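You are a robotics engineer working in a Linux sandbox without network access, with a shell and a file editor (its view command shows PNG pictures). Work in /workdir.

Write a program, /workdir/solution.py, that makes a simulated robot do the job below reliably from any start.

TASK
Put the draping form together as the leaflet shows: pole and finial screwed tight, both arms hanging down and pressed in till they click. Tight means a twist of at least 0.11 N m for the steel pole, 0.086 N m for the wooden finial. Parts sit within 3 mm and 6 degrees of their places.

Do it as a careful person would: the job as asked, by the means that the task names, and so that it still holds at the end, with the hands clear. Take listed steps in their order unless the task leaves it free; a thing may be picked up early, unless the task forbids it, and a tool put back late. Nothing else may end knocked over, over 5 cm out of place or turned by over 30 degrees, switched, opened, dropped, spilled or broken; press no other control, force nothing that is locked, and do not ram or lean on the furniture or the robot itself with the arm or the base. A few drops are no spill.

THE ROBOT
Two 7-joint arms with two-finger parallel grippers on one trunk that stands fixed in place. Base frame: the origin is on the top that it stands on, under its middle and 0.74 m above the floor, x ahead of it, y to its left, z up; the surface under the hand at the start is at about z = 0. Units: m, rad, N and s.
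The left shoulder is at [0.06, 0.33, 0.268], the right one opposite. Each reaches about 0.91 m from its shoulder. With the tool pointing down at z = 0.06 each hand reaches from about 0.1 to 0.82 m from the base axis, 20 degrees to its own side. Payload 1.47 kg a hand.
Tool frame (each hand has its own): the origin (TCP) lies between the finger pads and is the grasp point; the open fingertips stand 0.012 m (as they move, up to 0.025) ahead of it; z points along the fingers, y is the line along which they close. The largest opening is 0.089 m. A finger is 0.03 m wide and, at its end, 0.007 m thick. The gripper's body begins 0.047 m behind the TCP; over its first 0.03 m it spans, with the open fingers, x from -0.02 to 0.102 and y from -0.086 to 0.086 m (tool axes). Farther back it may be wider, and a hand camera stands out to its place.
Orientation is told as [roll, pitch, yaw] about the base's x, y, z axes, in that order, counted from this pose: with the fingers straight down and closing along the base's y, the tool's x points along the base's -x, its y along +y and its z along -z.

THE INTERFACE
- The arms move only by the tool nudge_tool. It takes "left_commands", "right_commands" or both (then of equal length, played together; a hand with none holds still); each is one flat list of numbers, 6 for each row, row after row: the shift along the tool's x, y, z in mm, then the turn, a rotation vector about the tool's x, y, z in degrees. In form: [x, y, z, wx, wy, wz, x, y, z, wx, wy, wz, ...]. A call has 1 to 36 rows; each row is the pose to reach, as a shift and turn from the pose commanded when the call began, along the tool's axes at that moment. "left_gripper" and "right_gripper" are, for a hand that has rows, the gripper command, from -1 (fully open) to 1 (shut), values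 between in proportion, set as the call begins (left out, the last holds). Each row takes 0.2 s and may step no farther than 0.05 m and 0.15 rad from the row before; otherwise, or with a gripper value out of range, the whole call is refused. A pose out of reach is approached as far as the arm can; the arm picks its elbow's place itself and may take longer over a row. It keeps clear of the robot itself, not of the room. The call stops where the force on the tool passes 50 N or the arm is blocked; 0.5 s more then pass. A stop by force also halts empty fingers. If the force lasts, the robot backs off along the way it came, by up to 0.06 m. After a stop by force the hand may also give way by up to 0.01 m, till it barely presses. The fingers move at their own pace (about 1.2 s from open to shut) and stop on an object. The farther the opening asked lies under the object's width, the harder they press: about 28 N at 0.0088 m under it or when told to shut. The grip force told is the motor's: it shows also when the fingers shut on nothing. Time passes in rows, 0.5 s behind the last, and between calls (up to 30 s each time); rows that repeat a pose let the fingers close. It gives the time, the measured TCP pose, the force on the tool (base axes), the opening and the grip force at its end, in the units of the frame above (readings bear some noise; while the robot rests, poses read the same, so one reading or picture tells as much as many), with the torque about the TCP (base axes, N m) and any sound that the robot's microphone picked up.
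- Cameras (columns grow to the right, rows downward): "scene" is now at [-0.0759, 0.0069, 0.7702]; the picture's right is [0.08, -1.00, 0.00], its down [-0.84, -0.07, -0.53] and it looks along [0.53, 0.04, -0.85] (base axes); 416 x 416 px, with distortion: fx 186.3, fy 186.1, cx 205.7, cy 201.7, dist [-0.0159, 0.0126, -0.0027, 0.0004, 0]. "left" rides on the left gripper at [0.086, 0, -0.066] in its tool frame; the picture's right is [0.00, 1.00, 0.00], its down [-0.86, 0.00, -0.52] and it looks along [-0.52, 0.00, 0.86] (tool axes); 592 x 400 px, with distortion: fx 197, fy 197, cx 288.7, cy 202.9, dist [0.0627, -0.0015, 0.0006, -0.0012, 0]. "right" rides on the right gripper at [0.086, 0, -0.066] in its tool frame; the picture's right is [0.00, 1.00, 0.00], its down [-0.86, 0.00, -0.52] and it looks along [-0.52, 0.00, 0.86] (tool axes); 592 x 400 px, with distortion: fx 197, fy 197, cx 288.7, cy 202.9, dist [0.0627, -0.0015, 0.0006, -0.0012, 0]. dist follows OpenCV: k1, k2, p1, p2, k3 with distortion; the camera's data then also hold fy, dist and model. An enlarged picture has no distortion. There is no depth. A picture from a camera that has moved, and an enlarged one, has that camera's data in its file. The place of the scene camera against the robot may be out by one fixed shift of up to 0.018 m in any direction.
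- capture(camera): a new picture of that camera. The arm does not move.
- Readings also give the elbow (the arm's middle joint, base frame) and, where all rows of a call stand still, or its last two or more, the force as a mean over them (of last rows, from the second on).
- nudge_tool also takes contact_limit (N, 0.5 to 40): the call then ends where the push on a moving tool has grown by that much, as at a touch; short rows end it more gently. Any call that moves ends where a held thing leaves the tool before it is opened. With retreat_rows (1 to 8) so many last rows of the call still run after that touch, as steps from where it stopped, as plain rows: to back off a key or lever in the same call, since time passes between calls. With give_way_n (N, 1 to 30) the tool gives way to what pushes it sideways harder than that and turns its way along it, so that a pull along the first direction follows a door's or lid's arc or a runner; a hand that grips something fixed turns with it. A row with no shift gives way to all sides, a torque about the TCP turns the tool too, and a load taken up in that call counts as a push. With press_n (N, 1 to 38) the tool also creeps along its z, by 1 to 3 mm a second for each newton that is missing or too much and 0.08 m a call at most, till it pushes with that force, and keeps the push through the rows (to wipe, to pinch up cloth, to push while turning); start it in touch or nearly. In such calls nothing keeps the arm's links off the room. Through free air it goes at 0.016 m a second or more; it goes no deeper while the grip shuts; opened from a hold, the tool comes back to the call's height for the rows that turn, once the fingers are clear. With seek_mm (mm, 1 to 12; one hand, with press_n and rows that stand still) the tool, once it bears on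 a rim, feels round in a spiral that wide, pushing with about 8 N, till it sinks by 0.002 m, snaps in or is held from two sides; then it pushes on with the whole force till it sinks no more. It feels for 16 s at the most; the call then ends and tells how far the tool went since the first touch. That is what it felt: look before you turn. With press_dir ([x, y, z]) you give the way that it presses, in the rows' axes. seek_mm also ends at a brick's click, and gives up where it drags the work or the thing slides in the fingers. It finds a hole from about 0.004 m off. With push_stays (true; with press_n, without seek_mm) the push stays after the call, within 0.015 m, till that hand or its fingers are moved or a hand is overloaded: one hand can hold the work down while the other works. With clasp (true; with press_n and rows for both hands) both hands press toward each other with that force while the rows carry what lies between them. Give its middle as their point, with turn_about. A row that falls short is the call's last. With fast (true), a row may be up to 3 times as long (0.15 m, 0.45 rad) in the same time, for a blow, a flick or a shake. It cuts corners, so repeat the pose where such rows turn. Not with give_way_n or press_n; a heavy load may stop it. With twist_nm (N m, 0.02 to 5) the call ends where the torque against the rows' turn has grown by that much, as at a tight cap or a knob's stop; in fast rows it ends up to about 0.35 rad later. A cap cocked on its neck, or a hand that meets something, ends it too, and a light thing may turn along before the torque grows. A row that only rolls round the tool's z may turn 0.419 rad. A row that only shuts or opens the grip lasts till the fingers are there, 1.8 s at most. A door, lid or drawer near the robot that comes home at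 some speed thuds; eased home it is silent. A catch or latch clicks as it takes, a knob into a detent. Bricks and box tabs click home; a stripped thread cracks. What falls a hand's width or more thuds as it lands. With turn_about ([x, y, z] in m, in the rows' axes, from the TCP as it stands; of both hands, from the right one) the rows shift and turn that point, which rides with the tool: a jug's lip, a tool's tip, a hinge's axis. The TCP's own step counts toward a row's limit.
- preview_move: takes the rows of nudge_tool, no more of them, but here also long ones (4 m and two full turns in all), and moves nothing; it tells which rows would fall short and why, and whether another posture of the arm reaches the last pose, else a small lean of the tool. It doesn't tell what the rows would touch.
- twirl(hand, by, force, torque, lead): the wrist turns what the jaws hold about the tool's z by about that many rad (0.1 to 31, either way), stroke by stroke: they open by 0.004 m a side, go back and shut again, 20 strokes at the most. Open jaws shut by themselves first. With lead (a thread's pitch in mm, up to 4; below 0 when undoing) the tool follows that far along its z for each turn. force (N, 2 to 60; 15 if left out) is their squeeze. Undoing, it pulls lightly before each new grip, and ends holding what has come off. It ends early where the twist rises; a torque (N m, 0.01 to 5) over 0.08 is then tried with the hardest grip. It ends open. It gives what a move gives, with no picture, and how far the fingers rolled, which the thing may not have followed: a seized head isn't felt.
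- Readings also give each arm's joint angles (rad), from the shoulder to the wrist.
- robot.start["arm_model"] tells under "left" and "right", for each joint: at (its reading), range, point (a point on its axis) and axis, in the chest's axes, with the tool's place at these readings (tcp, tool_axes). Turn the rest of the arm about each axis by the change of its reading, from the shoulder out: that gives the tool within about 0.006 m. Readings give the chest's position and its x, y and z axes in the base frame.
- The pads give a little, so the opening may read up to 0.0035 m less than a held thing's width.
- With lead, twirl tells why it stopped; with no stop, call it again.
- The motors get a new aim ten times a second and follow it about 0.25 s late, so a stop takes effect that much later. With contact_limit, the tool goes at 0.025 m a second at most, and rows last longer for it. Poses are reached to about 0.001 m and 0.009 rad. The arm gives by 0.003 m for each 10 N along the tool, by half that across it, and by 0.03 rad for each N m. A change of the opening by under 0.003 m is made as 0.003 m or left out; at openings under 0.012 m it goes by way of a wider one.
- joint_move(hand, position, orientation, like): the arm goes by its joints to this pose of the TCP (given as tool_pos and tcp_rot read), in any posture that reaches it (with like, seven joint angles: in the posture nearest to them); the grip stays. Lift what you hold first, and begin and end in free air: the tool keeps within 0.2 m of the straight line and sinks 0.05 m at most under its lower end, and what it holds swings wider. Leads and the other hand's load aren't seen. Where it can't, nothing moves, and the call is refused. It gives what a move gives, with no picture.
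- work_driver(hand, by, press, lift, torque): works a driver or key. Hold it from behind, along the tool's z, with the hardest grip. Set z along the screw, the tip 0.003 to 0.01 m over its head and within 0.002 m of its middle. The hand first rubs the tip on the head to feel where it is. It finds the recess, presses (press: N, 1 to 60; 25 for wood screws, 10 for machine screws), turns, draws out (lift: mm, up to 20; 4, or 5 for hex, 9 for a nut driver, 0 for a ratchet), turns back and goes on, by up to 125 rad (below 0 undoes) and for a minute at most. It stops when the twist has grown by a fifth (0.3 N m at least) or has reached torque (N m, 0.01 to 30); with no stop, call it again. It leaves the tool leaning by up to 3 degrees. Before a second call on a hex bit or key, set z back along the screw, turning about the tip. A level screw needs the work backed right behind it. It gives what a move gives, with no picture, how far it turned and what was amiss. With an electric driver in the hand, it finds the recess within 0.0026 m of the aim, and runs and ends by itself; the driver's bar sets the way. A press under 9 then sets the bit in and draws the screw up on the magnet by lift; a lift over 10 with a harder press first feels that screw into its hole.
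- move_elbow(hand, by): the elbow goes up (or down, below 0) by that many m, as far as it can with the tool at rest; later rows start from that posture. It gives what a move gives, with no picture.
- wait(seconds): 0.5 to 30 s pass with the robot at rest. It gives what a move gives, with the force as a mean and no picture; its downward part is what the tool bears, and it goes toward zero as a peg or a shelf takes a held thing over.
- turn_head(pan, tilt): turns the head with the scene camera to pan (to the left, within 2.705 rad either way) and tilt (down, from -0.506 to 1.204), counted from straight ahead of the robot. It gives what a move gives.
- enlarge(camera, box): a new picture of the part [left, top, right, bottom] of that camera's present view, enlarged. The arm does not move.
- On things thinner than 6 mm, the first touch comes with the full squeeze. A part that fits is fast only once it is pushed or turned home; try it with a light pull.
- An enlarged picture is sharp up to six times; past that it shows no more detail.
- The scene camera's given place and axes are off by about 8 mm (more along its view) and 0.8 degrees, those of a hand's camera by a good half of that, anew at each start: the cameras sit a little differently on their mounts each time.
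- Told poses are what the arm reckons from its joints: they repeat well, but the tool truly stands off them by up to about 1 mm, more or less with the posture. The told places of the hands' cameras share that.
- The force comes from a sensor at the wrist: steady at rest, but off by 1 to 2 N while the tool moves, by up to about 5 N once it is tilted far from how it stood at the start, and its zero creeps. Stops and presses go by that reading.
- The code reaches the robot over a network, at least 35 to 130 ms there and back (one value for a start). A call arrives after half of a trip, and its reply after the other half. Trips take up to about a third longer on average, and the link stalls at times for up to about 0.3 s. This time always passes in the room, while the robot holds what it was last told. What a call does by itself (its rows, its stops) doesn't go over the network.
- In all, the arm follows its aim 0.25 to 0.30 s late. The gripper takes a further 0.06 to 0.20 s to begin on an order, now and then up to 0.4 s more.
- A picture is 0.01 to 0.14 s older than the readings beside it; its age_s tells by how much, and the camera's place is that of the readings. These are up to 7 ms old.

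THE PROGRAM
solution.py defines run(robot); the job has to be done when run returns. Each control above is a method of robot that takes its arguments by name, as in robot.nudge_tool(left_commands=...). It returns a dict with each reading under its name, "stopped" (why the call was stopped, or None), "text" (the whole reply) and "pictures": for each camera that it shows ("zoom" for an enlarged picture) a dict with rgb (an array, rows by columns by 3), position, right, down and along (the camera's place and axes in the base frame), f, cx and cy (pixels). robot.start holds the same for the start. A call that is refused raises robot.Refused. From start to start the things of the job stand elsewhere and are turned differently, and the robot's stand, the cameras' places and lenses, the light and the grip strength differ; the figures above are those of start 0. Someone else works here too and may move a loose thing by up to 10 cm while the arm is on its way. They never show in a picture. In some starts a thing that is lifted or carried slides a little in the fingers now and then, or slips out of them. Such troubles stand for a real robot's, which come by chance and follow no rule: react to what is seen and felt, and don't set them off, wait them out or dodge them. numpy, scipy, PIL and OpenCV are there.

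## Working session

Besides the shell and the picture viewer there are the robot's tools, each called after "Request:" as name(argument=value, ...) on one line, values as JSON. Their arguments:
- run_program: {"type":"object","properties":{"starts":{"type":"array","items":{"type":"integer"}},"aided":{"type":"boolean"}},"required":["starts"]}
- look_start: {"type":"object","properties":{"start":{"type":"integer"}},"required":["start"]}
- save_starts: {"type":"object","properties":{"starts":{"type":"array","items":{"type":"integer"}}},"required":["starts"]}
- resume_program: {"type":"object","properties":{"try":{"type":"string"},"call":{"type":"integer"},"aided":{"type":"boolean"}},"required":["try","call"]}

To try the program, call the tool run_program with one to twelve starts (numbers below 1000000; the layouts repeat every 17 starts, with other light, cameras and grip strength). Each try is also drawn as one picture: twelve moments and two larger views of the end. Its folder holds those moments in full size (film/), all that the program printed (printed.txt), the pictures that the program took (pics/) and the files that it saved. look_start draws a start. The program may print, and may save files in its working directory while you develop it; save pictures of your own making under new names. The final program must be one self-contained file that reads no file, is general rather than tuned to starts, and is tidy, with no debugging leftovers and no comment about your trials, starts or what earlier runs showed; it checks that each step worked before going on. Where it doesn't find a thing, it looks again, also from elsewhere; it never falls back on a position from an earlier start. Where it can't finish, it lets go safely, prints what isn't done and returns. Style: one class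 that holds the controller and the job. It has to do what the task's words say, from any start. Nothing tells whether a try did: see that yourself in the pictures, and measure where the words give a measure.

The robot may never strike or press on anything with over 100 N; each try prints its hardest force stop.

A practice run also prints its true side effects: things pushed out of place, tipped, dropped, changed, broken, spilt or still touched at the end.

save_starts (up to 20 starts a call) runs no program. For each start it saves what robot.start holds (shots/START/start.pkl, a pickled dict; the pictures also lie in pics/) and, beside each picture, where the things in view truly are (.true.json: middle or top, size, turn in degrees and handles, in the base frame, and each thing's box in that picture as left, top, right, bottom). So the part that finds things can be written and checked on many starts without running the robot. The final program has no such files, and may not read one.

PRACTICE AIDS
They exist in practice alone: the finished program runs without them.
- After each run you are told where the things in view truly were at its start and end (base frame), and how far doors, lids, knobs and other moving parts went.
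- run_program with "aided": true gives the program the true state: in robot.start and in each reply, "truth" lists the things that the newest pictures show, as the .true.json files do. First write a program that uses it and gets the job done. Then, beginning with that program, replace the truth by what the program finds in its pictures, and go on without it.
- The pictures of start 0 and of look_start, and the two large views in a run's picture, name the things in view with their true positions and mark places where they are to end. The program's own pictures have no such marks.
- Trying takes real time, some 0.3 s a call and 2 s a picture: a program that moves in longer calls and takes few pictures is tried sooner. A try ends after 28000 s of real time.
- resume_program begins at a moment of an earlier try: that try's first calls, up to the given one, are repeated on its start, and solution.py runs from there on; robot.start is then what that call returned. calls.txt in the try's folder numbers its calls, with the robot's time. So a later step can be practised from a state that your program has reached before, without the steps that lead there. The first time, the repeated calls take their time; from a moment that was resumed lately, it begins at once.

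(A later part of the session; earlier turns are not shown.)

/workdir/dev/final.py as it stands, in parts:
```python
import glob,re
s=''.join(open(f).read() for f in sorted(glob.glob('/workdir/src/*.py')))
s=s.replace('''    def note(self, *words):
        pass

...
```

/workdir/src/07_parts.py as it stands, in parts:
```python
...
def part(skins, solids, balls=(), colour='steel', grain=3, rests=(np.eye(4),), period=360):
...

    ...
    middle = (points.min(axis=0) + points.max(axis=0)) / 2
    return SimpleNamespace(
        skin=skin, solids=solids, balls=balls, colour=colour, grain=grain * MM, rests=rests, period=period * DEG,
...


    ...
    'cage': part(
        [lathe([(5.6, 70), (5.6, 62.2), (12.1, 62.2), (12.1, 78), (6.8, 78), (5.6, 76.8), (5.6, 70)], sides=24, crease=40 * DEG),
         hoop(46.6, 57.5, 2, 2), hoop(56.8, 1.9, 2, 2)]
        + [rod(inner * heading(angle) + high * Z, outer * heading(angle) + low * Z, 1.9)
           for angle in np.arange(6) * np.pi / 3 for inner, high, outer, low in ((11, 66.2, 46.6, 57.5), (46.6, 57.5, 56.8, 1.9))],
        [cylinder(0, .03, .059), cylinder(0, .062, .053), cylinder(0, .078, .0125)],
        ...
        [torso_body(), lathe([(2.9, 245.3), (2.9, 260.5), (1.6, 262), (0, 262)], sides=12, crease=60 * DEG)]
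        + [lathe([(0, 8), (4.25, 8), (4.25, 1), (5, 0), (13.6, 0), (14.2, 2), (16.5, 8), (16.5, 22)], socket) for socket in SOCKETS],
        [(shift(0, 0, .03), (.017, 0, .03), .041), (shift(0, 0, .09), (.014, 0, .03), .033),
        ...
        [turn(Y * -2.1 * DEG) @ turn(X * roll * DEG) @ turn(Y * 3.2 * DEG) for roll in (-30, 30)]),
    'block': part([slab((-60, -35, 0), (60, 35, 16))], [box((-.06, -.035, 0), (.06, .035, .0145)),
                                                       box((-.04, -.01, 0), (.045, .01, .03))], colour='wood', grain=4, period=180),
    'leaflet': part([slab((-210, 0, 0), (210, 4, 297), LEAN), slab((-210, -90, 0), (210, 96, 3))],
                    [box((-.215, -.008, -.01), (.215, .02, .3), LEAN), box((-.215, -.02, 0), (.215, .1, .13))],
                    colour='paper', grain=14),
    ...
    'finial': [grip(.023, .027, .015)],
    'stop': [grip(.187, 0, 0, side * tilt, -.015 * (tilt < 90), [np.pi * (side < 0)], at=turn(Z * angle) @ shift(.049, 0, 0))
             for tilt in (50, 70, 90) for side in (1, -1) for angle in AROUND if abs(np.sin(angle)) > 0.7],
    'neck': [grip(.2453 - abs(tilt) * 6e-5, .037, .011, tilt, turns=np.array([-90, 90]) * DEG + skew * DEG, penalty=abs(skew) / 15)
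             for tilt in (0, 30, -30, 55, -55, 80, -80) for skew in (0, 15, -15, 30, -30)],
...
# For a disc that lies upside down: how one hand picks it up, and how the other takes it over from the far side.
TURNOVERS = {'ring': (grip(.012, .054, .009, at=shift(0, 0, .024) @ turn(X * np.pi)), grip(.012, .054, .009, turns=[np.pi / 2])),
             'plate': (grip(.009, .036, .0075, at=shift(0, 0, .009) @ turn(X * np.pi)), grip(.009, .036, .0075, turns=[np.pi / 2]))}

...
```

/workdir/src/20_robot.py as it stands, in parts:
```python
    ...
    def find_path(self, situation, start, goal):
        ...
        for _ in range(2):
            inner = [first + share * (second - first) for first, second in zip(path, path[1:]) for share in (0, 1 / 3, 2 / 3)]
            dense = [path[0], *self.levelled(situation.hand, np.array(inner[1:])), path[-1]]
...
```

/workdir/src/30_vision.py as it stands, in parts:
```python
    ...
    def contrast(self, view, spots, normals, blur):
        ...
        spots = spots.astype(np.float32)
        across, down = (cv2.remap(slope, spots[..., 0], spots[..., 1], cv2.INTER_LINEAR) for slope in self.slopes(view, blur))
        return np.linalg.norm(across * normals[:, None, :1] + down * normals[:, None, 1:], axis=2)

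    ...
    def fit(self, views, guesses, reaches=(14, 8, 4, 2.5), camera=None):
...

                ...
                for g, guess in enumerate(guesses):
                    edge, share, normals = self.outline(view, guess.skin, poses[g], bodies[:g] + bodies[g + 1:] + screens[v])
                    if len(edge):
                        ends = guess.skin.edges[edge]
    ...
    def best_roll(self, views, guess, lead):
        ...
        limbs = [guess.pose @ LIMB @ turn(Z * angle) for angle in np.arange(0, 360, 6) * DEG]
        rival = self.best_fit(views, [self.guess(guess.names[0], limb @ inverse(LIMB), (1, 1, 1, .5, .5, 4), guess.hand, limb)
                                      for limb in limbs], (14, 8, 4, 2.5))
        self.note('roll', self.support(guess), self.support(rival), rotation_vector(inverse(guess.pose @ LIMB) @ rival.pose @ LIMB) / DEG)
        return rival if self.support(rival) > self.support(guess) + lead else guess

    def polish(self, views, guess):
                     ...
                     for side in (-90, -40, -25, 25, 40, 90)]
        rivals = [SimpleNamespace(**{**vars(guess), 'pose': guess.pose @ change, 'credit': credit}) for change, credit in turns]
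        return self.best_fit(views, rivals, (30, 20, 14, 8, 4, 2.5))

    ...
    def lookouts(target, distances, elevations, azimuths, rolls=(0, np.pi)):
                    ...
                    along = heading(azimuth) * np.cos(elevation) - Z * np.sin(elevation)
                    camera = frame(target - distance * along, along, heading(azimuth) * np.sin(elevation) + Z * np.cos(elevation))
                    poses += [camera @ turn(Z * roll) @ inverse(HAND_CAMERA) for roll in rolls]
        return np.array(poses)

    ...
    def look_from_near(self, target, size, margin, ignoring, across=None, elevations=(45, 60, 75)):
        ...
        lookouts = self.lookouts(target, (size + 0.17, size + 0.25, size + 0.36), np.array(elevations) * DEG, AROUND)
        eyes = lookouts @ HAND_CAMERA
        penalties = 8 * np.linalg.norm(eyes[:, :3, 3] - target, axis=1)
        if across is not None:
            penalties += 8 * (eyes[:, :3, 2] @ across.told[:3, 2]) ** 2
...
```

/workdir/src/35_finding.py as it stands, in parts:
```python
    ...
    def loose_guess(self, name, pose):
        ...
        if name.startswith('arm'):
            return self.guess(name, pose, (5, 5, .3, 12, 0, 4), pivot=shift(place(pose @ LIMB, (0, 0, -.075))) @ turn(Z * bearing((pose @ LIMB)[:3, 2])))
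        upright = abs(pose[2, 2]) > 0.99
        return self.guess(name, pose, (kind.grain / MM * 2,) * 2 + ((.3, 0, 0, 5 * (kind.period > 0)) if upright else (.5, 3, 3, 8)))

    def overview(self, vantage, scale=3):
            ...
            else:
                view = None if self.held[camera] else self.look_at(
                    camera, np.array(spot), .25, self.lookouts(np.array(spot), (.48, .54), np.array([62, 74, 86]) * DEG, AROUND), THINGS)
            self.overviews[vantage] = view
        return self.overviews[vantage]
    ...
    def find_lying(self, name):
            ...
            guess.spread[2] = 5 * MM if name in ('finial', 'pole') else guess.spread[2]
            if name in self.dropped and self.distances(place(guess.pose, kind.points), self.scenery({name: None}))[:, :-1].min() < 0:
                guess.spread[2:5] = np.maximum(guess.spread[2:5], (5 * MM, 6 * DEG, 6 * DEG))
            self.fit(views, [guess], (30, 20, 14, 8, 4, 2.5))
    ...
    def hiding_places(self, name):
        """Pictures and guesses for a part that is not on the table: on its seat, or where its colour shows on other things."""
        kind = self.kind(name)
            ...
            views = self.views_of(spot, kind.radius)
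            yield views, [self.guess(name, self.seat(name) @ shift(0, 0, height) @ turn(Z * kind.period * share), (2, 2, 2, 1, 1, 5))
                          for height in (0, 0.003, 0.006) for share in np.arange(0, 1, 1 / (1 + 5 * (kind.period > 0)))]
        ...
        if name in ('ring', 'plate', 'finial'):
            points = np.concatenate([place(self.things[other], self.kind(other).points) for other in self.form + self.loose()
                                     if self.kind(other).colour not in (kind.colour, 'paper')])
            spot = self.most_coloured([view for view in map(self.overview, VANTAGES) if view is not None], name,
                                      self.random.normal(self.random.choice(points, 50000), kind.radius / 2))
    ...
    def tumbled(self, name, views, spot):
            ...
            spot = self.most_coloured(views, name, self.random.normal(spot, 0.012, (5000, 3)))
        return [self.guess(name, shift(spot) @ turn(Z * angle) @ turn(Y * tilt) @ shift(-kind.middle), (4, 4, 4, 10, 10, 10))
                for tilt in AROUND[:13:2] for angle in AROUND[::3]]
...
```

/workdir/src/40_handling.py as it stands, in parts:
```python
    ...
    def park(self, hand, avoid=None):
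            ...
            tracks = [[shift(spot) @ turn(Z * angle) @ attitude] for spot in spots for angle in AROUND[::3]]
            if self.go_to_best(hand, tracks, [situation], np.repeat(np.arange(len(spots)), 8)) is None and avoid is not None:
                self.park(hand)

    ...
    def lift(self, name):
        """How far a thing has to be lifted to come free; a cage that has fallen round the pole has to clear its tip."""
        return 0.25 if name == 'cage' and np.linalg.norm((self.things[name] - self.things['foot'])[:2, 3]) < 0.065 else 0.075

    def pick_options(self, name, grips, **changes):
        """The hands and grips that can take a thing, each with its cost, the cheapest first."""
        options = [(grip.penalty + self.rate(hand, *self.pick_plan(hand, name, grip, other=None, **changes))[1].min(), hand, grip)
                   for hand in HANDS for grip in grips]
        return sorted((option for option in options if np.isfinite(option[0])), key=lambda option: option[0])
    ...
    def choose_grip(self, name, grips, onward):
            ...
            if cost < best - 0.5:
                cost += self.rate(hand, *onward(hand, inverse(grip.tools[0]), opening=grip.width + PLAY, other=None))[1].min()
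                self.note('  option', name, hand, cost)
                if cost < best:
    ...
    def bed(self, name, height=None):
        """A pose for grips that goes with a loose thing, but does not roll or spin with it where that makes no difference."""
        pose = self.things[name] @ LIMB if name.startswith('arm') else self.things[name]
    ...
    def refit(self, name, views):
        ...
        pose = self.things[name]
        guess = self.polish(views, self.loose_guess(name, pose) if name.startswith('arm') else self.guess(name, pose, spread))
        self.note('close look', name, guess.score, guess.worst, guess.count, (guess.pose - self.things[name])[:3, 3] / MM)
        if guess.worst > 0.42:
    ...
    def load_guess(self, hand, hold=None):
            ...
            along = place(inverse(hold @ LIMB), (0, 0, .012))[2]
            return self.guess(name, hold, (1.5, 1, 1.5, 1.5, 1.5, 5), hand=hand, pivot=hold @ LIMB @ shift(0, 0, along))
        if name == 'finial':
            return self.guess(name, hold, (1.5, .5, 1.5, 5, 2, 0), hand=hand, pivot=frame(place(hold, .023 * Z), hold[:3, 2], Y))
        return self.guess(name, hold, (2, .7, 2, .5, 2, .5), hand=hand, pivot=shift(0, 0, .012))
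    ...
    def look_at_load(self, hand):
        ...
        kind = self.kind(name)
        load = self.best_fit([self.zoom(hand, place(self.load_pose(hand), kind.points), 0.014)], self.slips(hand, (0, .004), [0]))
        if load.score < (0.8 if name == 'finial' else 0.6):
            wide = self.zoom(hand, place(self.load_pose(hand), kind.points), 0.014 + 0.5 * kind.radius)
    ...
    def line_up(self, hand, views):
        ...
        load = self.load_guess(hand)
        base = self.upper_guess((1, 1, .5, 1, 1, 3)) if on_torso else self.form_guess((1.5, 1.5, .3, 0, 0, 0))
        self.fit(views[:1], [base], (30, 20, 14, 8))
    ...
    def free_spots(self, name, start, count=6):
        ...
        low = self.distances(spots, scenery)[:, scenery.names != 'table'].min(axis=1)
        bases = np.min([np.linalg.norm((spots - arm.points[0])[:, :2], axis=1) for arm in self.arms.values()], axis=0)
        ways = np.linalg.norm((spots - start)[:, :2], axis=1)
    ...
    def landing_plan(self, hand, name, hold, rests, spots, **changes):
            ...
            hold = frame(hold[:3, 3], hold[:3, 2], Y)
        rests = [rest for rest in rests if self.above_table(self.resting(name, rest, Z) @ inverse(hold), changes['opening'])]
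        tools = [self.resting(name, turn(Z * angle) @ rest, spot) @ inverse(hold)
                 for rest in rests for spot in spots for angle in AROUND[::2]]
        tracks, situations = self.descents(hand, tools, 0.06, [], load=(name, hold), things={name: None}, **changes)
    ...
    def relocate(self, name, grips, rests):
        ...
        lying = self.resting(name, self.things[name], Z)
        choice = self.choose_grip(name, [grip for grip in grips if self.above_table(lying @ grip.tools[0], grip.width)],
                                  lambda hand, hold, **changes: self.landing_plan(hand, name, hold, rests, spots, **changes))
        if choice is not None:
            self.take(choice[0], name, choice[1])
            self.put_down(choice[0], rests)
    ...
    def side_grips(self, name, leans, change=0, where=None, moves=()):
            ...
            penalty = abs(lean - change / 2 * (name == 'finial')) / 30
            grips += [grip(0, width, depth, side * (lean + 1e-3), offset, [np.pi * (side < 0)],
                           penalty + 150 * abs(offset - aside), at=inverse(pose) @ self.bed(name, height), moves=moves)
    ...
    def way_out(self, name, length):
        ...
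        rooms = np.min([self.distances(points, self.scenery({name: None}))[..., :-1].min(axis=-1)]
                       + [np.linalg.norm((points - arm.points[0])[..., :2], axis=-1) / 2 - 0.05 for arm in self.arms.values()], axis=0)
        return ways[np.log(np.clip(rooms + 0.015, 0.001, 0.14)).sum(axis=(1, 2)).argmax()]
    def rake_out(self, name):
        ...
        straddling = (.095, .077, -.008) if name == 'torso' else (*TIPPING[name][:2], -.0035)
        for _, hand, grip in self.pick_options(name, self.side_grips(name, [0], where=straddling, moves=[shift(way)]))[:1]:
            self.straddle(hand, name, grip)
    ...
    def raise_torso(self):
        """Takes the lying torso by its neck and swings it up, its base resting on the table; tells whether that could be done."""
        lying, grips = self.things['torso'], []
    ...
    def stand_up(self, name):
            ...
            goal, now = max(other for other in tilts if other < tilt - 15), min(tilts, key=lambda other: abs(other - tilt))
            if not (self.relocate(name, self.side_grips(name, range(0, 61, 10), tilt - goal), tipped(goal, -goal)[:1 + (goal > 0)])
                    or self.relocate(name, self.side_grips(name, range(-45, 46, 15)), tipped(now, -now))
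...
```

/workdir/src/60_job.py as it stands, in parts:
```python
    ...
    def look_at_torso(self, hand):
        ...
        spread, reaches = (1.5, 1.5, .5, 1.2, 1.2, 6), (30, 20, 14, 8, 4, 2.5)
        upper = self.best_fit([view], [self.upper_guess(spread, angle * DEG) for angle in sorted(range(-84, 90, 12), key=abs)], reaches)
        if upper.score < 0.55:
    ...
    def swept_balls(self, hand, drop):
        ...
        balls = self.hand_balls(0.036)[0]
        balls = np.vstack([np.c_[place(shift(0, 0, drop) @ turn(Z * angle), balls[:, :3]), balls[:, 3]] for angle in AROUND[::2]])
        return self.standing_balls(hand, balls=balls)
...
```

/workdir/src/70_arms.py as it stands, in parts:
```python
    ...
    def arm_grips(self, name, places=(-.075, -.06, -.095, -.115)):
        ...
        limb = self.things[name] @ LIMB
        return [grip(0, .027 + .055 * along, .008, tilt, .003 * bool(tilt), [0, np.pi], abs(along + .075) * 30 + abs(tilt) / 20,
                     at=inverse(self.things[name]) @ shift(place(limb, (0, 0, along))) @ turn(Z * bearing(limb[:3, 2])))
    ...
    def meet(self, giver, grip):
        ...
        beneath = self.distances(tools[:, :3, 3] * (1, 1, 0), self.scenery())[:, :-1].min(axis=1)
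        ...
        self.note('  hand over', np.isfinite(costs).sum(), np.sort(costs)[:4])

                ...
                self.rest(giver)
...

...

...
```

```bash
cd /workdir; cp -r src /tmp/src_053; python3 - <<'E'
exec(open('/workdir/dev/ed.py').read())
def br(f,head,tail,col):
    "break the line between head and tail; continuation starts at column col (int) or under the text col (str)"
    p='/workdir/src/'+f; s=open(p).read(); key=head+' '+tail; assert s.count(key)==1,(f,key,s.count(key))
    i=s.index(key); line=s[s.rfind('\n',0,i)+1:]
    n=col if isinstance(col,int) else line.index(col)
    open(p,'w').write(s.replace(key,head+'\n'+' '*n+tail))
P='07_parts.py'
br(P,'(5.6, 76.8), (5.6, 70)],','sides=24, crease=40','[(5.6, 70), (5.6, 62.2)')
br(P,'np.arange(6) * np.pi / 3','for inner, high',11)
br(P,'(16.5, 22)], socket)','for socket in SOCKETS',11)
cut(P,"    'block': part(","    'leaflet': part(","""    'block': part([slab((-60, -35, 0), (60, 35, 16))],
                  [box((-.06, -.035, 0), (.06, .035, .0145)), box((-.04, -.01, 0), (.045, .01, .03))],
                  colour='wood', grain=4, period=180),
""")
br(P,'[np.pi * (side < 0)],','at=turn(Z * angle) @ shift(.049','.187')
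br(P,'skew * DEG,','penalty=abs(skew)','.2453')
br(P,'turn(X * np.pi)),','grip(.012, .054, .009, turns','grip(')
br(P,'turn(X * np.pi)),','grip(.009, .036, .0075, turns','grip(')
br('20_robot.py','zip(path, path[1:])','for share in (0, 1 / 3','first + share')
V='30_vision.py'
br(V,'cv2.INTER_LINEAR)','for slope in','cv2.remap')
sub(V,'''                    edge, share, normals = self.outline(view, guess.skin, poses[g], bodies[:g] + bodies[g + 1:] + screens[v])
''','''                    others = bodies[:g] + bodies[g + 1:] + screens[v]
                    edge, share, normals = self.outline(view, guess.skin, poses[g], others)
''')
cut(V,"        rival = self.best_fit(views, [self.guess(guess.names[0], limb @ inverse(LIMB)","for limb in limbs], (14, 8, 4, 2.5))\n","""        rolled = [self.guess(guess.names[0], limb @ inverse(LIMB), (1, 1, 1, .5, .5, 4), guess.hand, limb)
                  """)
sub(V,"for limb in limbs], (14, 8, 4, 2.5))\n","for limb in limbs]\n        rival = self.best_fit(views, rolled, (14, 8, 4, 2.5))\n")
br(V,"'credit': credit})",'for change, credit in turns','SimpleNamespace')
sub(V,'''                    camera = frame(target - distance * along, along, heading(azimuth) * np.sin(elevation) + Z * np.cos(elevation))
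''','''                    up = heading(azimuth) * np.sin(elevation) + Z * np.cos(elevation)
                    camera = frame(target - distance * along, along, up)
''')
F='35_finding.py'
sub(F,'''            return self.guess(name, pose, (5, 5, .3, 12, 0, 4), pivot=shift(place(pose @ LIMB, (0, 0, -.075))) @ turn(Z * bearing((pose @ LIMB)[:3, 2])))
''','''            pivot = shift(place(pose @ LIMB, (0, 0, -.075))) @ turn(Z * bearing((pose @ LIMB)[:3, 2]))
            return self.guess(name, pose, (5, 5, .3, 12, 0, 4), pivot=pivot)
''')
sub(F,'''        upright = abs(pose[2, 2]) > 0.99
        return self.guess(name, pose, (kind.grain / MM * 2,) * 2 + ((.3, 0, 0, 5 * (kind.period > 0)) if upright else (.5, 3, 3, 8)))
''','''        spread = (.3, 0, 0, 5 * (kind.period > 0)) if abs(pose[2, 2]) > 0.99 else (.5, 3, 3, 8)
        return self.guess(name, pose, (kind.grain / MM * 2,) * 2 + spread)
''')
sub(F,'''                view = None if self.held[camera] else self.look_at(
                    camera, np.array(spot), .25, self.lookouts(np.array(spot), (.48, .54), np.array([62, 74, 86]) * DEG, AROUND), THINGS)
''','''                lookouts = self.lookouts(np.array(spot), (.48, .54), np.array([62, 74, 86]) * DEG, AROUND)
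                view = None if self.held[camera] else self.look_at(camera, np.array(spot), .25, lookouts, THINGS)
''')
sub(F,'''            if name in self.dropped and self.distances(place(guess.pose, kind.points), self.scenery({name: None}))[:, :-1].min() < 0:
''','''            room = self.distances(place(guess.pose, kind.points), self.scenery({name: None}))[:, :-1].min()
            if name in self.dropped and room < 0:
''')
sub(F,'"""Pictures and guesses for a part that is not on the table: on its seat, or where its colour shows on other things."""','"""Pictures and guesses for a part that is not on the table: on its seat, or wherever its colour shows."""')
br(F,'turn(Z * kind.period * share),','(2, 2, 2, 1, 1, 5))','name, self.seat')
sub(F,'''            points = np.concatenate([place(self.things[other], self.kind(other).points) for other in self.form + self.loose()
''','''            points = np.concatenate([place(self.things[other], self.kind(other).points)
                                     for other in self.form + self.loose()
''')
br(F,'shift(-kind.middle),','(4, 4, 4, 10, 10, 10))','name, shift(spot)')
H='40_handling.py'
sub(H,'''            if self.go_to_best(hand, tracks, [situation], np.repeat(np.arange(len(spots)), 8)) is None and avoid is not None:
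''','''            index = self.go_to_best(hand, tracks, [situation], np.repeat(np.arange(len(spots)), 8))
            if index is None and avoid is not None:
''')
sub(H,'''        return 0.25 if name == 'cage' and np.linalg.norm((self.things[name] - self.things['foot'])[:2, 3]) < 0.065 else 0.075
''','''        round_pole = name == 'cage' and np.linalg.norm((self.things[name] - self.things['foot'])[:2, 3]) < 0.065
        return 0.25 if round_pole else 0.075
''')
sub(H,'''[1].min(), hand, grip)
                   for hand in HANDS for grip in grips]''','''[1].min(),
                    hand, grip) for hand in HANDS for grip in grips]''')
sub(H,'''                cost += self.rate(hand, *onward(hand, inverse(grip.tools[0]), opening=grip.width + PLAY, other=None))[1].min()
''','''                plan = onward(hand, inverse(grip.tools[0]), opening=grip.width + PLAY, other=None)
                cost += self.rate(hand, *plan)[1].min()
''')
sub(H,'"""A pose for grips that goes with a loose thing, but does not roll or spin with it where that makes no difference."""','"""A pose for grips that goes with a loose thing, but not with a roll or spin that makes no difference."""')
sub(H,'''        guess = self.polish(views, self.loose_guess(name, pose) if name.startswith('arm') else self.guess(name, pose, spread))
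''','''        guess = self.loose_guess(name, pose) if name.startswith('arm') else self.guess(name, pose, spread)
        guess = self.polish(views, guess)
''')
br(H,'(1.5, .5, 1.5, 5, 2, 0), hand=hand,','pivot=frame','name, hold, (1.5')
sub(H,'''        load = self.best_fit([self.zoom(hand, place(self.load_pose(hand), kind.points), 0.014)], self.slips(hand, (0, .004), [0]))
''','''        view = self.zoom(hand, place(self.load_pose(hand), kind.points), 0.014)
        load = self.best_fit([view], self.slips(hand, (0, .004), [0]))
''')
br(H,'[rest for rest in rests','if self.above_table','rest for rest')
sub(H,'''        choice = self.choose_grip(name, [grip for grip in grips if self.above_table(lying @ grip.tools[0], grip.width)],
                                  lambda hand, hold, **changes: self.landing_plan(hand, name, hold, rests, spots, **changes))
''','''        choice = self.choose_grip(
            name, [grip for grip in grips if self.above_table(lying @ grip.tools[0], grip.width)],
            lambda hand, hold, **changes: self.landing_plan(hand, name, hold, rests, spots, **changes))
''')
br(H,'axis=-1) / 2 - 0.05','for arm in self.arms','np.linalg.norm((points')
sub(H,'"""Takes the lying torso by its neck and swings it up, its base resting on the table; tells whether that could be done."""','"""Swings the lying torso up by its neck, its base resting on the table; tells whether that could be done."""')
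br(H,'range(0, 61, 10), tilt - goal),','tipped(goal, -goal)','name, self.side_grips')
J='60_job.py'
br(J,'self.upper_guess(spread, angle * DEG)','for angle in sorted','self.upper_guess')
br(J,'balls[:, :3]), balls[:, 3]]','for angle in AROUND[::2]','np.c_')
A='70_arms.py'
br(A,'.003 * bool(tilt), [0, np.pi],','abs(along + .075)','0, .027')
sub(A,'np.maximum(0.12 - beneath, 0) - 1.5 * by_shoulder','np.maximum(0.12 - beneath, 0)\n        costs -= 1.5 * by_shoulder')
sub(A,'''            if (np.isfinite(self.rate(taker, taking[[index]], situations(other=self.standing_balls(giver, postures[index])))[1][0])
''','''            balls = self.standing_balls(giver, postures[index])
            if (np.isfinite(self.rate(taker, taking[[index]], situations(other=balls))[1][0])
''')
sub(A,'''            self.held[hand] = name, hold @ LIMB @ turn(Z * bearing((inverse(limb) @ seen.pose @ LIMB)[:3, 0])) @ inverse(LIMB)
''','''            roll = bearing((inverse(limb) @ seen.pose @ LIMB)[:3, 0])
            self.held[hand] = name, hold @ LIMB @ turn(Z * roll) @ inverse(LIMB)
''')
sub(A,'''        sights = (lookouts @ HAND_CAMERA)[:, :3, 2] @ seat[:3, :3]
        penalties = 12 * np.linalg.norm((lookouts @ HAND_CAMERA)[:, :3, 3] - target, axis=1)''','''        eyes = lookouts @ HAND_CAMERA
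        sights = eyes[:, :3, 2] @ seat[:3, :3]
        penalties = 12 * np.linalg.norm(eyes[:, :3, 3] - target, axis=1)''')
sub(A,'''        return self.zoom(OTHER[hand], [(self.things['torso'] @ socket)[:3, 3], place(self.load_pose(hand), -0.015 * Z)], 0.022)
''','''        points = (self.things['torso'] @ socket)[:3, 3], place(self.load_pose(hand), -0.015 * Z)
        return self.zoom(OTHER[hand], points, 0.022)
''')
sub(A,'''                load = self.best_fit(views, [self.guess(name, hold @ shift(up * MM, 0, out * MM), (1.5, 1.5, 1.5, 1, 1, 2), hand, hold)
                                             for up in (0, 2, -2, 4, -4, 6) for out in (0, 2, -2)])
''','''                load = self.best_fit(views, [
                    self.guess(name, hold @ shift(up * MM, 0, out * MM), (1.5, 1.5, 1.5, 1, 1, 2), hand, hold)
                    for up in (0, 2, -2, 4, -4, 6) for out in (0, 2, -2)])
''')
br(A,'{hand: way * 0.9 * MM,','backer: -way','hand: way')
sub('80_run.py','''        guess = self.joint_guess({name: self.things[name] for name in self.form[:self.form.index('torso')]}, (3, 3, .2, 0, 0, 0))
''','''        stand = {name: self.things[name] for name in self.form[:self.form.index('torso')]}
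        guess = self.joint_guess(stand, (3, 3, .2, 0, 0, 0))
''')
E
grep -n "upright" src/35_finding.py; python3 dev/final.py; awk 'length($0)>124' solution.py | wc -l; diff -r /tmp/src_053 src | grep -c "^>"; grep -n "def best_roll" -A8 solution.py; grep -n "def feel_down" -A30 solution.py; tail -75 solution.py
```

```text
48:        """All the ways in which a thing can rest on the table with its middle over the origin; the torso begins upright."""
2649 lines 151264 chars
0
94
1057:    def best_roll(self, views, guess, lead):
1058-        """A fitted guess for an arm, or one rolled about its limb if that has this lead in support."""
1059-        limbs = [guess.pose @ LIMB @ turn(Z * angle) for angle in np.arange(0, 360, 6) * DEG]
1060-        rolled = [self.guess(guess.names[0], limb @ inverse(LIMB), (1, 1, 1, .5, .5, 4), guess.hand, limb)
1061-                  for limb in limbs]
1062-        rival = self.best_fit(views, rolled, (14, 8, 4, 2.5))
1063-        return rival if self.support(rival) > self.support(guess) + lead else guess
1064-
1065-    def polish(self, views, guess):
1707:    def feel_down(self, hand, low, play):
1708-        """Lowers the load to within the play of a height. It eases away from what presses on it sideways,
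1709-        and where it is held up it sees whether the load has slid in the fingers, and tries a little to each side."""
1710-        unloaded, aside, centre, misses, looked = self.force(hand), np.zeros(3), np.zeros(3), 0, False
1711-        phase, deepest = self.random.uniform(0, 2 * np.pi), self.gap(hand)
1712-        for _ in range(30):
1713-            height = max(self.gap(hand) - 0.02, low)
1714-            held_up = self.lower(hand, height, aside)
1715-            push = (self.force(hand) - unloaded) * (1, 1, 0)
1716-            if held_up and not looked and 0 < self.gap(hand) - low - play < 0.004:
1717-                self.look_at_load(hand)
1718-                looked = True
1719-            if self.gap(hand) < low + play and (held_up or height == low):
1720-                return
1721-            if self.gap(hand) < deepest - 0.004:
1722-                deepest, centre, misses = self.gap(hand), aside, 0
1723-            if np.linalg.norm(push) > 1.5:
1724-                aside = np.clip(aside + unit(push) * (0.3 + 0.15 * np.linalg.norm(push)) * MM, -5 * MM, 5 * MM)
1725-            elif held_up and misses < 6:
1726-                aside, misses = centre + 2.2 * MM * heading(phase + AROUND[[0, 12, 4, 16, 8, 20]][misses]), misses + 1
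1727-                self.slide(hand, 2 * MM * Z)
1728-                self.hover(hand, self.gap(hand), aside)
1729-            elif held_up:
1730-                break
1731-        raise Setback(f'the {self.held[hand][0]} did not go down on to its seat')
1732-
1733-    def let_go(self, hand, rise):
1734-        name = self.held[hand][0]
1735-        self.things[name], self.held[hand] = self.load_pose(hand), None
1736-        self.set_opening(hand, self.opening(hand) + PLAY + 0.002)
1737-        self.slide(hand, rise * Z, rest=1)
            self.rest(hand)
            self.set_opening(hand, 0.049)
        self.leave_finial(hand)
        if np.linalg.norm(self.sway()) > 2.3 * MM:
            raise Setback('the torso still leans')

    def back_off(self, hand):
        """Opens fingers that are shut on something they do not carry, and goes back to where the close work began."""
        self.aims[hand] = self.tool(hand)
        if self.held[hand] is None and self.opening(hand) > 0.003 and self.now[hand + '_finger_force'] > 5:
            self.set_opening(hand, self.opening(hand) + PLAY)
        pose, posture = self.berths[hand]
        way = (pose - self.tool(hand))[:3, 3]
        if np.linalg.norm(way) > 0.003 and self.room(self.situation(hand), self.joints(hand)[None])[0] < 0:
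            self.slide(hand, way, step=0.01, contact_limit=10)
        now, then = self.room(self.situation(hand), np.array([self.joints(hand), posture]))
        if now < min(then, 0) - 0.01 and np.linalg.norm((pose - self.tool(hand))[:3, 3]) < 0.02:
            self.swing(hand, posture, pose, False)

    def empty_hands(self):
        for hand in HANDS:
            if self.held[hand]:
                self.put_down(hand, self.any_rest(self.held[hand][0]))

    def persist(self, label, step, attempts=14):
        """Tries a step till it works, each time after a new look round; tells whether it did.

        A refused call or any other fault is met like a setback, so that the hands are never left in the work."""
        self.shunned = {hand: [] for hand in HANDS}
        for attempt in range(attempts):
            try:
                if attempt:
                    for hand in HANDS:
                        self.back_off(hand)
                if attempt % 4 == 2:
                    self.hand_back()
                if attempt % 2 == 0:
                    self.empty_hands()
                if step != self.survey:
                    self.refresh()
                step()
                return True
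            except Exception as setback:
                print(f'{label}: {setback}')
        return False

    def work(self):
        steps = [('finding the parts', self.survey), ('making room', self.make_room),
                 ('screwing the pole on', self.screw_pole), ('tightening the pole', self.tighten_pole),
                 ('the pincushion', lambda: self.stack('ring')), ('the cage', lambda: self.stack('cage')),
                 ('making room', self.make_room), ('the torso', lambda: self.stack('torso')),
                 ('the neck plate', lambda: self.stack('plate')), ('the finial', self.screw_finial),
                 ('the first arm', lambda: self.mount_arm('arm 1', SOCKETS[0])),
                 ('the second arm', lambda: self.mount_arm('arm 2', SOCKETS[1])),
                 ('setting the torso straight', self.straighten)]
        for index, (label, step) in enumerate(steps):
            if not self.persist(label, step) and step != self.make_room:
                print('Not done: ' + ', '.join(label for label, _ in steps[index:]))
                break
        else:
            print('The draping form is put together.')
        self.withdraw()

    def withdraw(self):
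        """Lets go of everything and takes both hands clear."""
        for action in (lambda: [self.back_off(hand) for hand in HANDS], self.empty_hands, self.empty_hands,
                       lambda: [self.park(hand) for hand in HANDS]):
            try:
                action()
            except Exception as setback:
                print(f'withdrawing: {setback}')


def run(robot):
    DrapingFormJob(robot).work()
```

```bash
cd /workdir; cp solution.py /tmp/final_054.py; md5sum solution.py
```

```text
5691999d9d4d6d1580d7f71bf47ab7ad  solution.py
```

Request:
run_program(starts=[110,111,113,114,115,116])

```text
start 110: the program ran to its end; ended at 1591 s after 1135 calls; force stops 0; side effects: none; picture: runs/054_start110/film.png
truly, at the start (base frame, m): cast iron foot middle [0.219, 0.166, 0.022], turned -160.0 degrees; ring pincushion middle [0.236, 0.4, 0.012], turned -179.0 degrees; skirt cage middle [0.499, 0.443, 0.039], turned -111.0 degrees; linen torso middle [0.398, 0.036, 0.131], turned -101.0 degrees; neck plate middle [0.423, 0.169, 0.005], turned 52.0 degrees; steel pole middle [0.365, 0.403, 0.119], turned -109.0 degrees; wooden finial middle [0.149, 0.031, 0.015], turned 56.0 degrees; padded arm middle [0.089, -0.163, 0.016], turned 61.0 degrees; padded arm middle [0.287, -0.17, 0.016], turned 53.0 degrees; peg block middle [0.355, 0.375, 0.015], turned -109.0 degrees; draping form leaflet middle [0.669, 0.275, 0.133], turned -109.0 degrees
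truly, at the end (base frame, m): cast iron foot middle [0.272, 0.096, 0.022], turned -165.0 degrees; ring pincushion middle [0.194, 0.386, 0.012], turned 15.0 degrees; skirt cage middle [0.499, 0.443, 0.039], turned -111.0 degrees; linen torso middle [0.398, 0.036, 0.131], turned -101.0 degrees; neck plate middle [0.423, 0.169, 0.005], turned 52.0 degrees; steel pole middle [0.272, 0.096, 0.133], turned -169.0 degrees; wooden finial middle [0.477, -0.118, 0.021], turned -156.0 degrees; padded arm middle [0.089, -0.163, 0.016], turned 61.0 degrees; padded arm middle [0.287, -0.17, 0.016], turned 53.0 degrees
finding the parts: the right camera could not be checked against the foot
making room: attempt to get argmin of an empty sequence
the pincushion: the ring slipped out of the fingers
the pincushion: the ring was not found
the pincushion: the ring was not found
the pincushion: the ring was not found
the pincushion: the ring was not found
the pincushion: the ring was not found
the pincushion: the ring was not found
the pincushion: the ring was not found
the pincushion: the ring was not found
the pincushion: the ring was not found
the pincushion: the ring was not found
the pincushion: the ring was not found
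the pincushion: the ring was not found
the pincushion: the ring was not found
Not done: the pincushion, the cage, making room, the torso, the neck plate, the finial, the first arm, the second arm, setting the torso straight

start 111: the program ran to its end; ended at 1602 s after 876 calls; force stops 0; side effects: none; picture: runs/054_start111/film.png
truly, at the start (base frame, m): cast iron foot middle [0.316, -0.084, 0.022], turned -147.0 degrees; ring pincushion middle [0.362, 0.118, 0.012], turned -50.0 degrees; skirt cage middle [0.248, 0.268, 0.039], turned -77.0 degrees; linen torso middle [0.549, -0.103, 0.131], turned -72.0 degrees; neck plate middle [0.441, 0.003, 0.005], turned 30.0 degrees; steel pole middle [0.137, 0.173, 0.119], turned -47.0 degrees; wooden finial middle [0.287, 0.069, 0.015], turned 72.0 degrees; padded arm middle [0.457, -0.34, 0.016], turned 128.0 degrees; padded arm middle [0.389, -0.256, 0.016], turned 124.0 degrees; draping form leaflet middle [0.514, 0.303, 0.133], turned -69.0 degrees; peg block middle [0.157, 0.151, 0.015], turned -47.0 degrees
truly, at the end (base frame, m): cast iron foot middle [0.316, -0.085, 0.022], turned -148.0 degrees; ring pincushion middle [0.316, -0.085, 0.058], turned -50.0 degrees; skirt cage middle [0.316, -0.085, 0.131], turned -170.0 degrees; linen torso middle [0.315, -0.084, 0.302], turned -110.0 degrees; neck plate middle [0.315, -0.085, 0.42], turned -59.0 degrees; steel pole middle [0.316, -0.085, 0.133], turned -88.0 degrees; wooden finial middle [0.315, -0.085, 0.445], turned -26.0 degrees; padded arm middle [0.341, -0.014, 0.281], turned 160.0 degrees; padded arm middle [0.289, -0.155, 0.28], turned -20.0 degrees
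The draping form is put together.

start 113: the program ran to its end; ended at 1620 s after 885 calls; force stops 0; side effects: none; picture: runs/054_start113/film.png
truly, at the start (base frame, m): cast iron foot middle [0.348, -0.016, 0.022], turned -51.0 degrees; ring pincushion middle [0.373, 0.14, 0.012], turned -54.0 degrees; skirt cage middle [0.272, 0.295, 0.039], turned -69.0 degrees; linen torso middle [0.541, -0.092, 0.131], turned 55.0 degrees; neck plate middle [0.222, -0.107, 0.005], turned 2.0 degrees; steel pole middle [0.195, 0.184, 0.119], turned -54.0 degrees; wooden finial middle [0.188, 0.01, 0.015], turned -95.0 degrees; padded arm middle [0.452, -0.359, 0.016], turned 75.0 degrees; padded arm middle [0.405, -0.223, 0.016], turned 135.0 degrees; draping form leaflet middle [0.475, 0.356, 0.133], turned -65.0 degrees; peg block middle [0.213, 0.16, 0.015], turned -54.0 degrees
truly, at the end (base frame, m): cast iron foot middle [0.348, -0.016, 0.022], turned -51.0 degrees; ring pincushion middle [0.349, -0.016, 0.058], turned -102.0 degrees; skirt cage middle [0.348, -0.016, 0.131], turned -119.0 degrees; linen torso middle [0.347, -0.016, 0.302], turned -96.0 degrees; neck plate middle [0.348, -0.018, 0.42], turned -170.0 degrees; wooden finial middle [0.348, -0.018, 0.445], turned 24.0 degrees; padded arm middle [0.339, -0.091, 0.28], turned -6.0 degrees; padded arm middle [0.356, 0.058, 0.281], turned 174.0 degrees
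making room: no place was found for the finial
The draping form is put together.

start 114: the program ran to its end; ended at 1747 s after 944 calls; force stops 0; side effects: none; picture: runs/054_start114/film.png
truly, at the start (base frame, m): cast iron foot middle [0.168, 0.111, 0.022], turned -85.0 degrees; ring pincushion middle [0.393, 0.217, 0.012], turned -101.0 degrees; skirt cage middle [0.448, 0.41, 0.039], turned -103.0 degrees; linen torso middle [0.437, -0.048, 0.131], turned 126.0 degrees; neck plate middle [0.233, -0.023, 0.005], turned 19.0 degrees; steel pole middle [0.272, 0.369, 0.119], turned -113.0 degrees; wooden finial middle [0.308, 0.223, 0.015], turned -8.0 degrees; padded arm middle [0.203, -0.209, 0.016], turned 87.0 degrees; padded arm middle [0.258, -0.169, 0.016], turned 73.0 degrees; peg block middle [0.26, 0.341, 0.015], turned -113.0 degrees; draping form leaflet middle [0.69, 0.29, 0.133], turned -117.0 degrees
truly, at the end (base frame, m): cast iron foot middle [0.162, 0.106, 0.022], turned -92.0 degrees; ring pincushion middle [0.162, 0.106, 0.058], turned -101.0 degrees; skirt cage middle [0.162, 0.106, 0.131], turned -13.0 degrees; linen torso middle [0.164, 0.107, 0.302], turned 131.0 degrees; neck plate middle [0.163, 0.108, 0.42], turned 91.0 degrees; steel pole middle [0.162, 0.106, 0.133], turned 176.0 degrees; wooden finial middle [0.164, 0.108, 0.445], turned 126.0 degrees; padded arm middle [0.215, 0.051, 0.281], turned 41.0 degrees; padded arm middle [0.114, 0.163, 0.28], turned -139.0 degrees
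making room: attempt to get argmin of an empty sequence
setting the torso straight: the torso still leans
setting the torso straight: the torso still leans
The draping form is put together.

start 115: the program ran to its end; ended at 2144 s after 1310 calls; force stops 0; side effects: none; picture: runs/054_start115/film.png
truly, at the start (base frame, m): cast iron foot middle [0.204, 0.064, 0.022], turned 147.0 degrees; ring pincushion middle [0.431, -0.018, 0.012], turned -178.0 degrees; skirt cage middle [0.419, 0.403, 0.039], turned -87.0 degrees; linen torso middle [0.416, -0.205, 0.131], turned 125.0 degrees; neck plate middle [0.421, 0.065, 0.005], turned 19.0 degrees; steel pole middle [0.275, 0.304, 0.119], turned -125.0 degrees; wooden finial middle [0.291, 0.226, 0.015], turned 108.0 degrees; padded arm middle [0.075, -0.181, 0.016], turned 28.0 degrees; padded arm middle [0.185, -0.205, 0.016], turned 56.0 degrees; peg block middle [0.258, 0.28, 0.015], turned -125.0 degrees; draping form leaflet middle [0.677, 0.15, 0.133], turned -114.0 degrees
truly, at the end (base frame, m): cast iron foot middle [0.146, 0.072, 0.022], turned 145.0 degrees; ring pincushion middle [0.146, 0.072, 0.058], turned 19.0 degrees; skirt cage middle [0.146, 0.072, 0.132], turned -109.0 degrees; linen torso middle [0.146, 0.073, 0.302], turned -141.0 degrees; neck plate middle [0.147, 0.073, 0.42], turned 33.0 degrees; steel pole middle [0.146, 0.072, 0.133], turned -143.0 degrees; wooden finial middle [0.147, 0.073, 0.445], turned 112.0 degrees; padded arm middle [0.088, 0.024, 0.281], turned -51.0 degrees; padded arm middle [0.205, 0.12, 0.28], turned 129.0 degrees
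finding the parts: the right camera could not be checked against the foot
making room: the arm 1 was not found
the pincushion: the ring is not where it was
the second arm: the arm 2 is out of reach
the second arm: the arm 2 is out of reach
the second arm: the arm 2 is out of reach
setting the torso straight: the torso still leans
setting the torso straight: the torso still leans
setting the torso straight: the torso still leans
The draping form is put together.

start 116: the program ran to its end; ended at 1587 s after 898 calls; force stops 0; side effects: none; picture: runs/054_start116/film.png
truly, at the start (base frame, m): cast iron foot middle [0.355, -0.089, 0.022], turned 45.0 degrees; ring pincushion middle [0.33, 0.06, 0.012], turned -41.0 degrees; skirt cage middle [0.245, 0.161, 0.039], turned -49.0 degrees; linen torso middle [0.562, -0.181, 0.131], turned -49.0 degrees; neck plate middle [0.214, -0.176, 0.005], turned 151.0 degrees; steel pole middle [0.173, 0.006, 0.119], turned -82.0 degrees; wooden finial middle [0.171, 0.071, 0.015], turned 5.0 degrees; padded arm middle [0.464, -0.459, 0.016], turned 80.0 degrees; padded arm middle [0.358, -0.345, 0.016], turned 113.0 degrees; draping form leaflet middle [0.505, 0.246, 0.133], turned -69.0 degrees; peg block middle [0.177, -0.024, 0.015], turned -82.0 degrees
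truly, at the end (base frame, m): cast iron foot middle [0.353, -0.093, 0.022], turned 44.0 degrees; ring pincushion middle [0.354, -0.093, 0.058], turned -3.0 degrees; skirt cage middle [0.353, -0.093, 0.131], turned 14.0 degrees; linen torso middle [0.352, -0.093, 0.302], turned -109.0 degrees; neck plate middle [0.353, -0.093, 0.42], turned 56.0 degrees; steel pole middle [0.353, -0.093, 0.133], turned -85.0 degrees; wooden finial middle [0.353, -0.092, 0.445], turned -180.0 degrees; padded arm middle [0.33, -0.165, 0.281], turned -19.0 degrees; padded arm middle [0.376, -0.022, 0.28], turned 161.0 degrees
The draping form is put together.
```

```bash
cd /workdir; ls runs | tail -20; cat runs/054_start110/printed.txt; wc -l src/*.py; ls runs/054_start110 runs/054_start110/pics | head -150
```

```text
045_start99
046_start99
047_start99
048_start99
049_start99
050_start99
051_start102
051_start104
051_start105
051_start106
051_start107
051_start109
052_start109
053_start106
054_start110
054_start111
054_start113
054_start114
054_start115
054_start116
finding the parts: the right camera could not be checked against the foot
making room: attempt to get argmin of an empty sequence
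the pincushion: the ring slipped out of the fingers
the pincushion: the ring was not found
the pincushion: the ring was not found
the pincushion: the ring was not found
the pincushion: the ring was not found
the pincushion: the ring was not found
the pincushion: the ring was not found
the pincushion: the ring was not found
the pincushion: the ring was not found
the pincushion: the ring was not found
the pincushion: the ring was not found
the pincushion: the ring was not found
the pincushion: the ring was not found
the pincushion: the ring was not found
Not done: the pincushion, the cage, making room, the torso, the neck plate, the finial, the first arm, the second arm, setting the torso straight
   121 src/00_head.py
    39 src/05_shapes.py
   176 src/07_parts.py
    38 src/10_class.py
   451 src/20_robot.py
   333 src/30_vision.py
   347 src/35_finding.py
   449 src/40_handling.py
   351 src/60_job.py
   291 src/70_arms.py
   105 src/80_run.py
  2701 total
runs/054_start110:
calls.txt
film
film.png
pics
printed.txt
solution.py

runs/054_start110/pics:
000_left.json
000_left.png
000_right.json
000_right.png
000_scene.json
000_scene.png
001_scene.json
001_scene.png
005_scene.json
005_scene.png
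010_scene.json
010_scene.png
011_zoom.json
011_zoom.png
012_zoom.json
012_zoom.png
013_zoom.json
013_zoom.png
014_zoom.json
014_zoom.png
015_zoom.json
015_zoom.png
016_zoom.json
016_zoom.png
017_zoom.json
017_zoom.png
018_zoom.json
018_zoom.png
021_zoom.json
021_zoom.png
025_zoom.json
025_zoom.png
030_zoom.json
030_zoom.png
035_zoom.json
035_zoom.png
039_zoom.json
039_zoom.png
046_zoom.json
046_zoom.png
050_zoom.json
050_zoom.png
058_zoom.json
058_zoom.png
065_zoom.json
065_zoom.png
068_zoom.json
068_zoom.png
078_zoom.json
078_zoom.png
088_zoom.json
088_zoom.png
091_zoom.json
091_zoom.png
096_zoom.json
096_zoom.png
1001_zoom.json
1001_zoom.png
1007_zoom.json
1007_zoom.png
1011_zoom.json
1011_zoom.png
1015_zoom.json
1015_zoom.png
1020_zoom.json
1020_zoom.png
1024_scene.json
1024_scene.png
1025_zoom.json
1025_zoom.png
1026_zoom.json
1026_zoom.png
1027_zoom.json
1027_zoom.png
1028_zoom.json
1028_zoom.png
1029_zoom.json
1029_zoom.png
102_zoom.json
102_zoom.png
1030_zoom.json
1030_zoom.png
1031_scene.json
1031_scene.png
1032_zoom.json
1032_zoom.png
1033_zoom.json
1033_zoom.png
1034_zoom.json
1034_zoom.png
1035_zoom.json
1035_zoom.png
1036_zoom.json
1036_zoom.png
1037_zoom.json
1037_zoom.png
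1038_zoom.json
1038_zoom.png
1039_zoom.json
1039_zoom.png
1042_zoom.json
1042_zoom.png
1045_zoom.json
1045_zoom.png
1048_zoom.json
1048_zoom.png
1052_zoom.json
1052_zoom.png
1055_zoom.json
1055_zoom.png
1061_zoom.json
1061_zoom.png
1065_zoom.json
1065_zoom.png
1069_zoom.json
1069_zoom.png
1074_zoom.json
1074_zoom.png
1078_scene.json
1078_scene.png
1079_zoom.json
1079_zoom.png
107_zoom.json
107_zoom.png
1080_zoom.json
1080_zoom.png
1081_zoom.json
1081_zoom.png
1082_zoom.json
1082_zoom.png
1083_zoom.json
1083_zoom.png
1084_zoom.json
1084_zoom.png
1085_scene.json
1085_scene.png
1086_zoom.json
1086_zoom.png
1087_zoom.json
1087_zoom.png
1088_zoom.json
```

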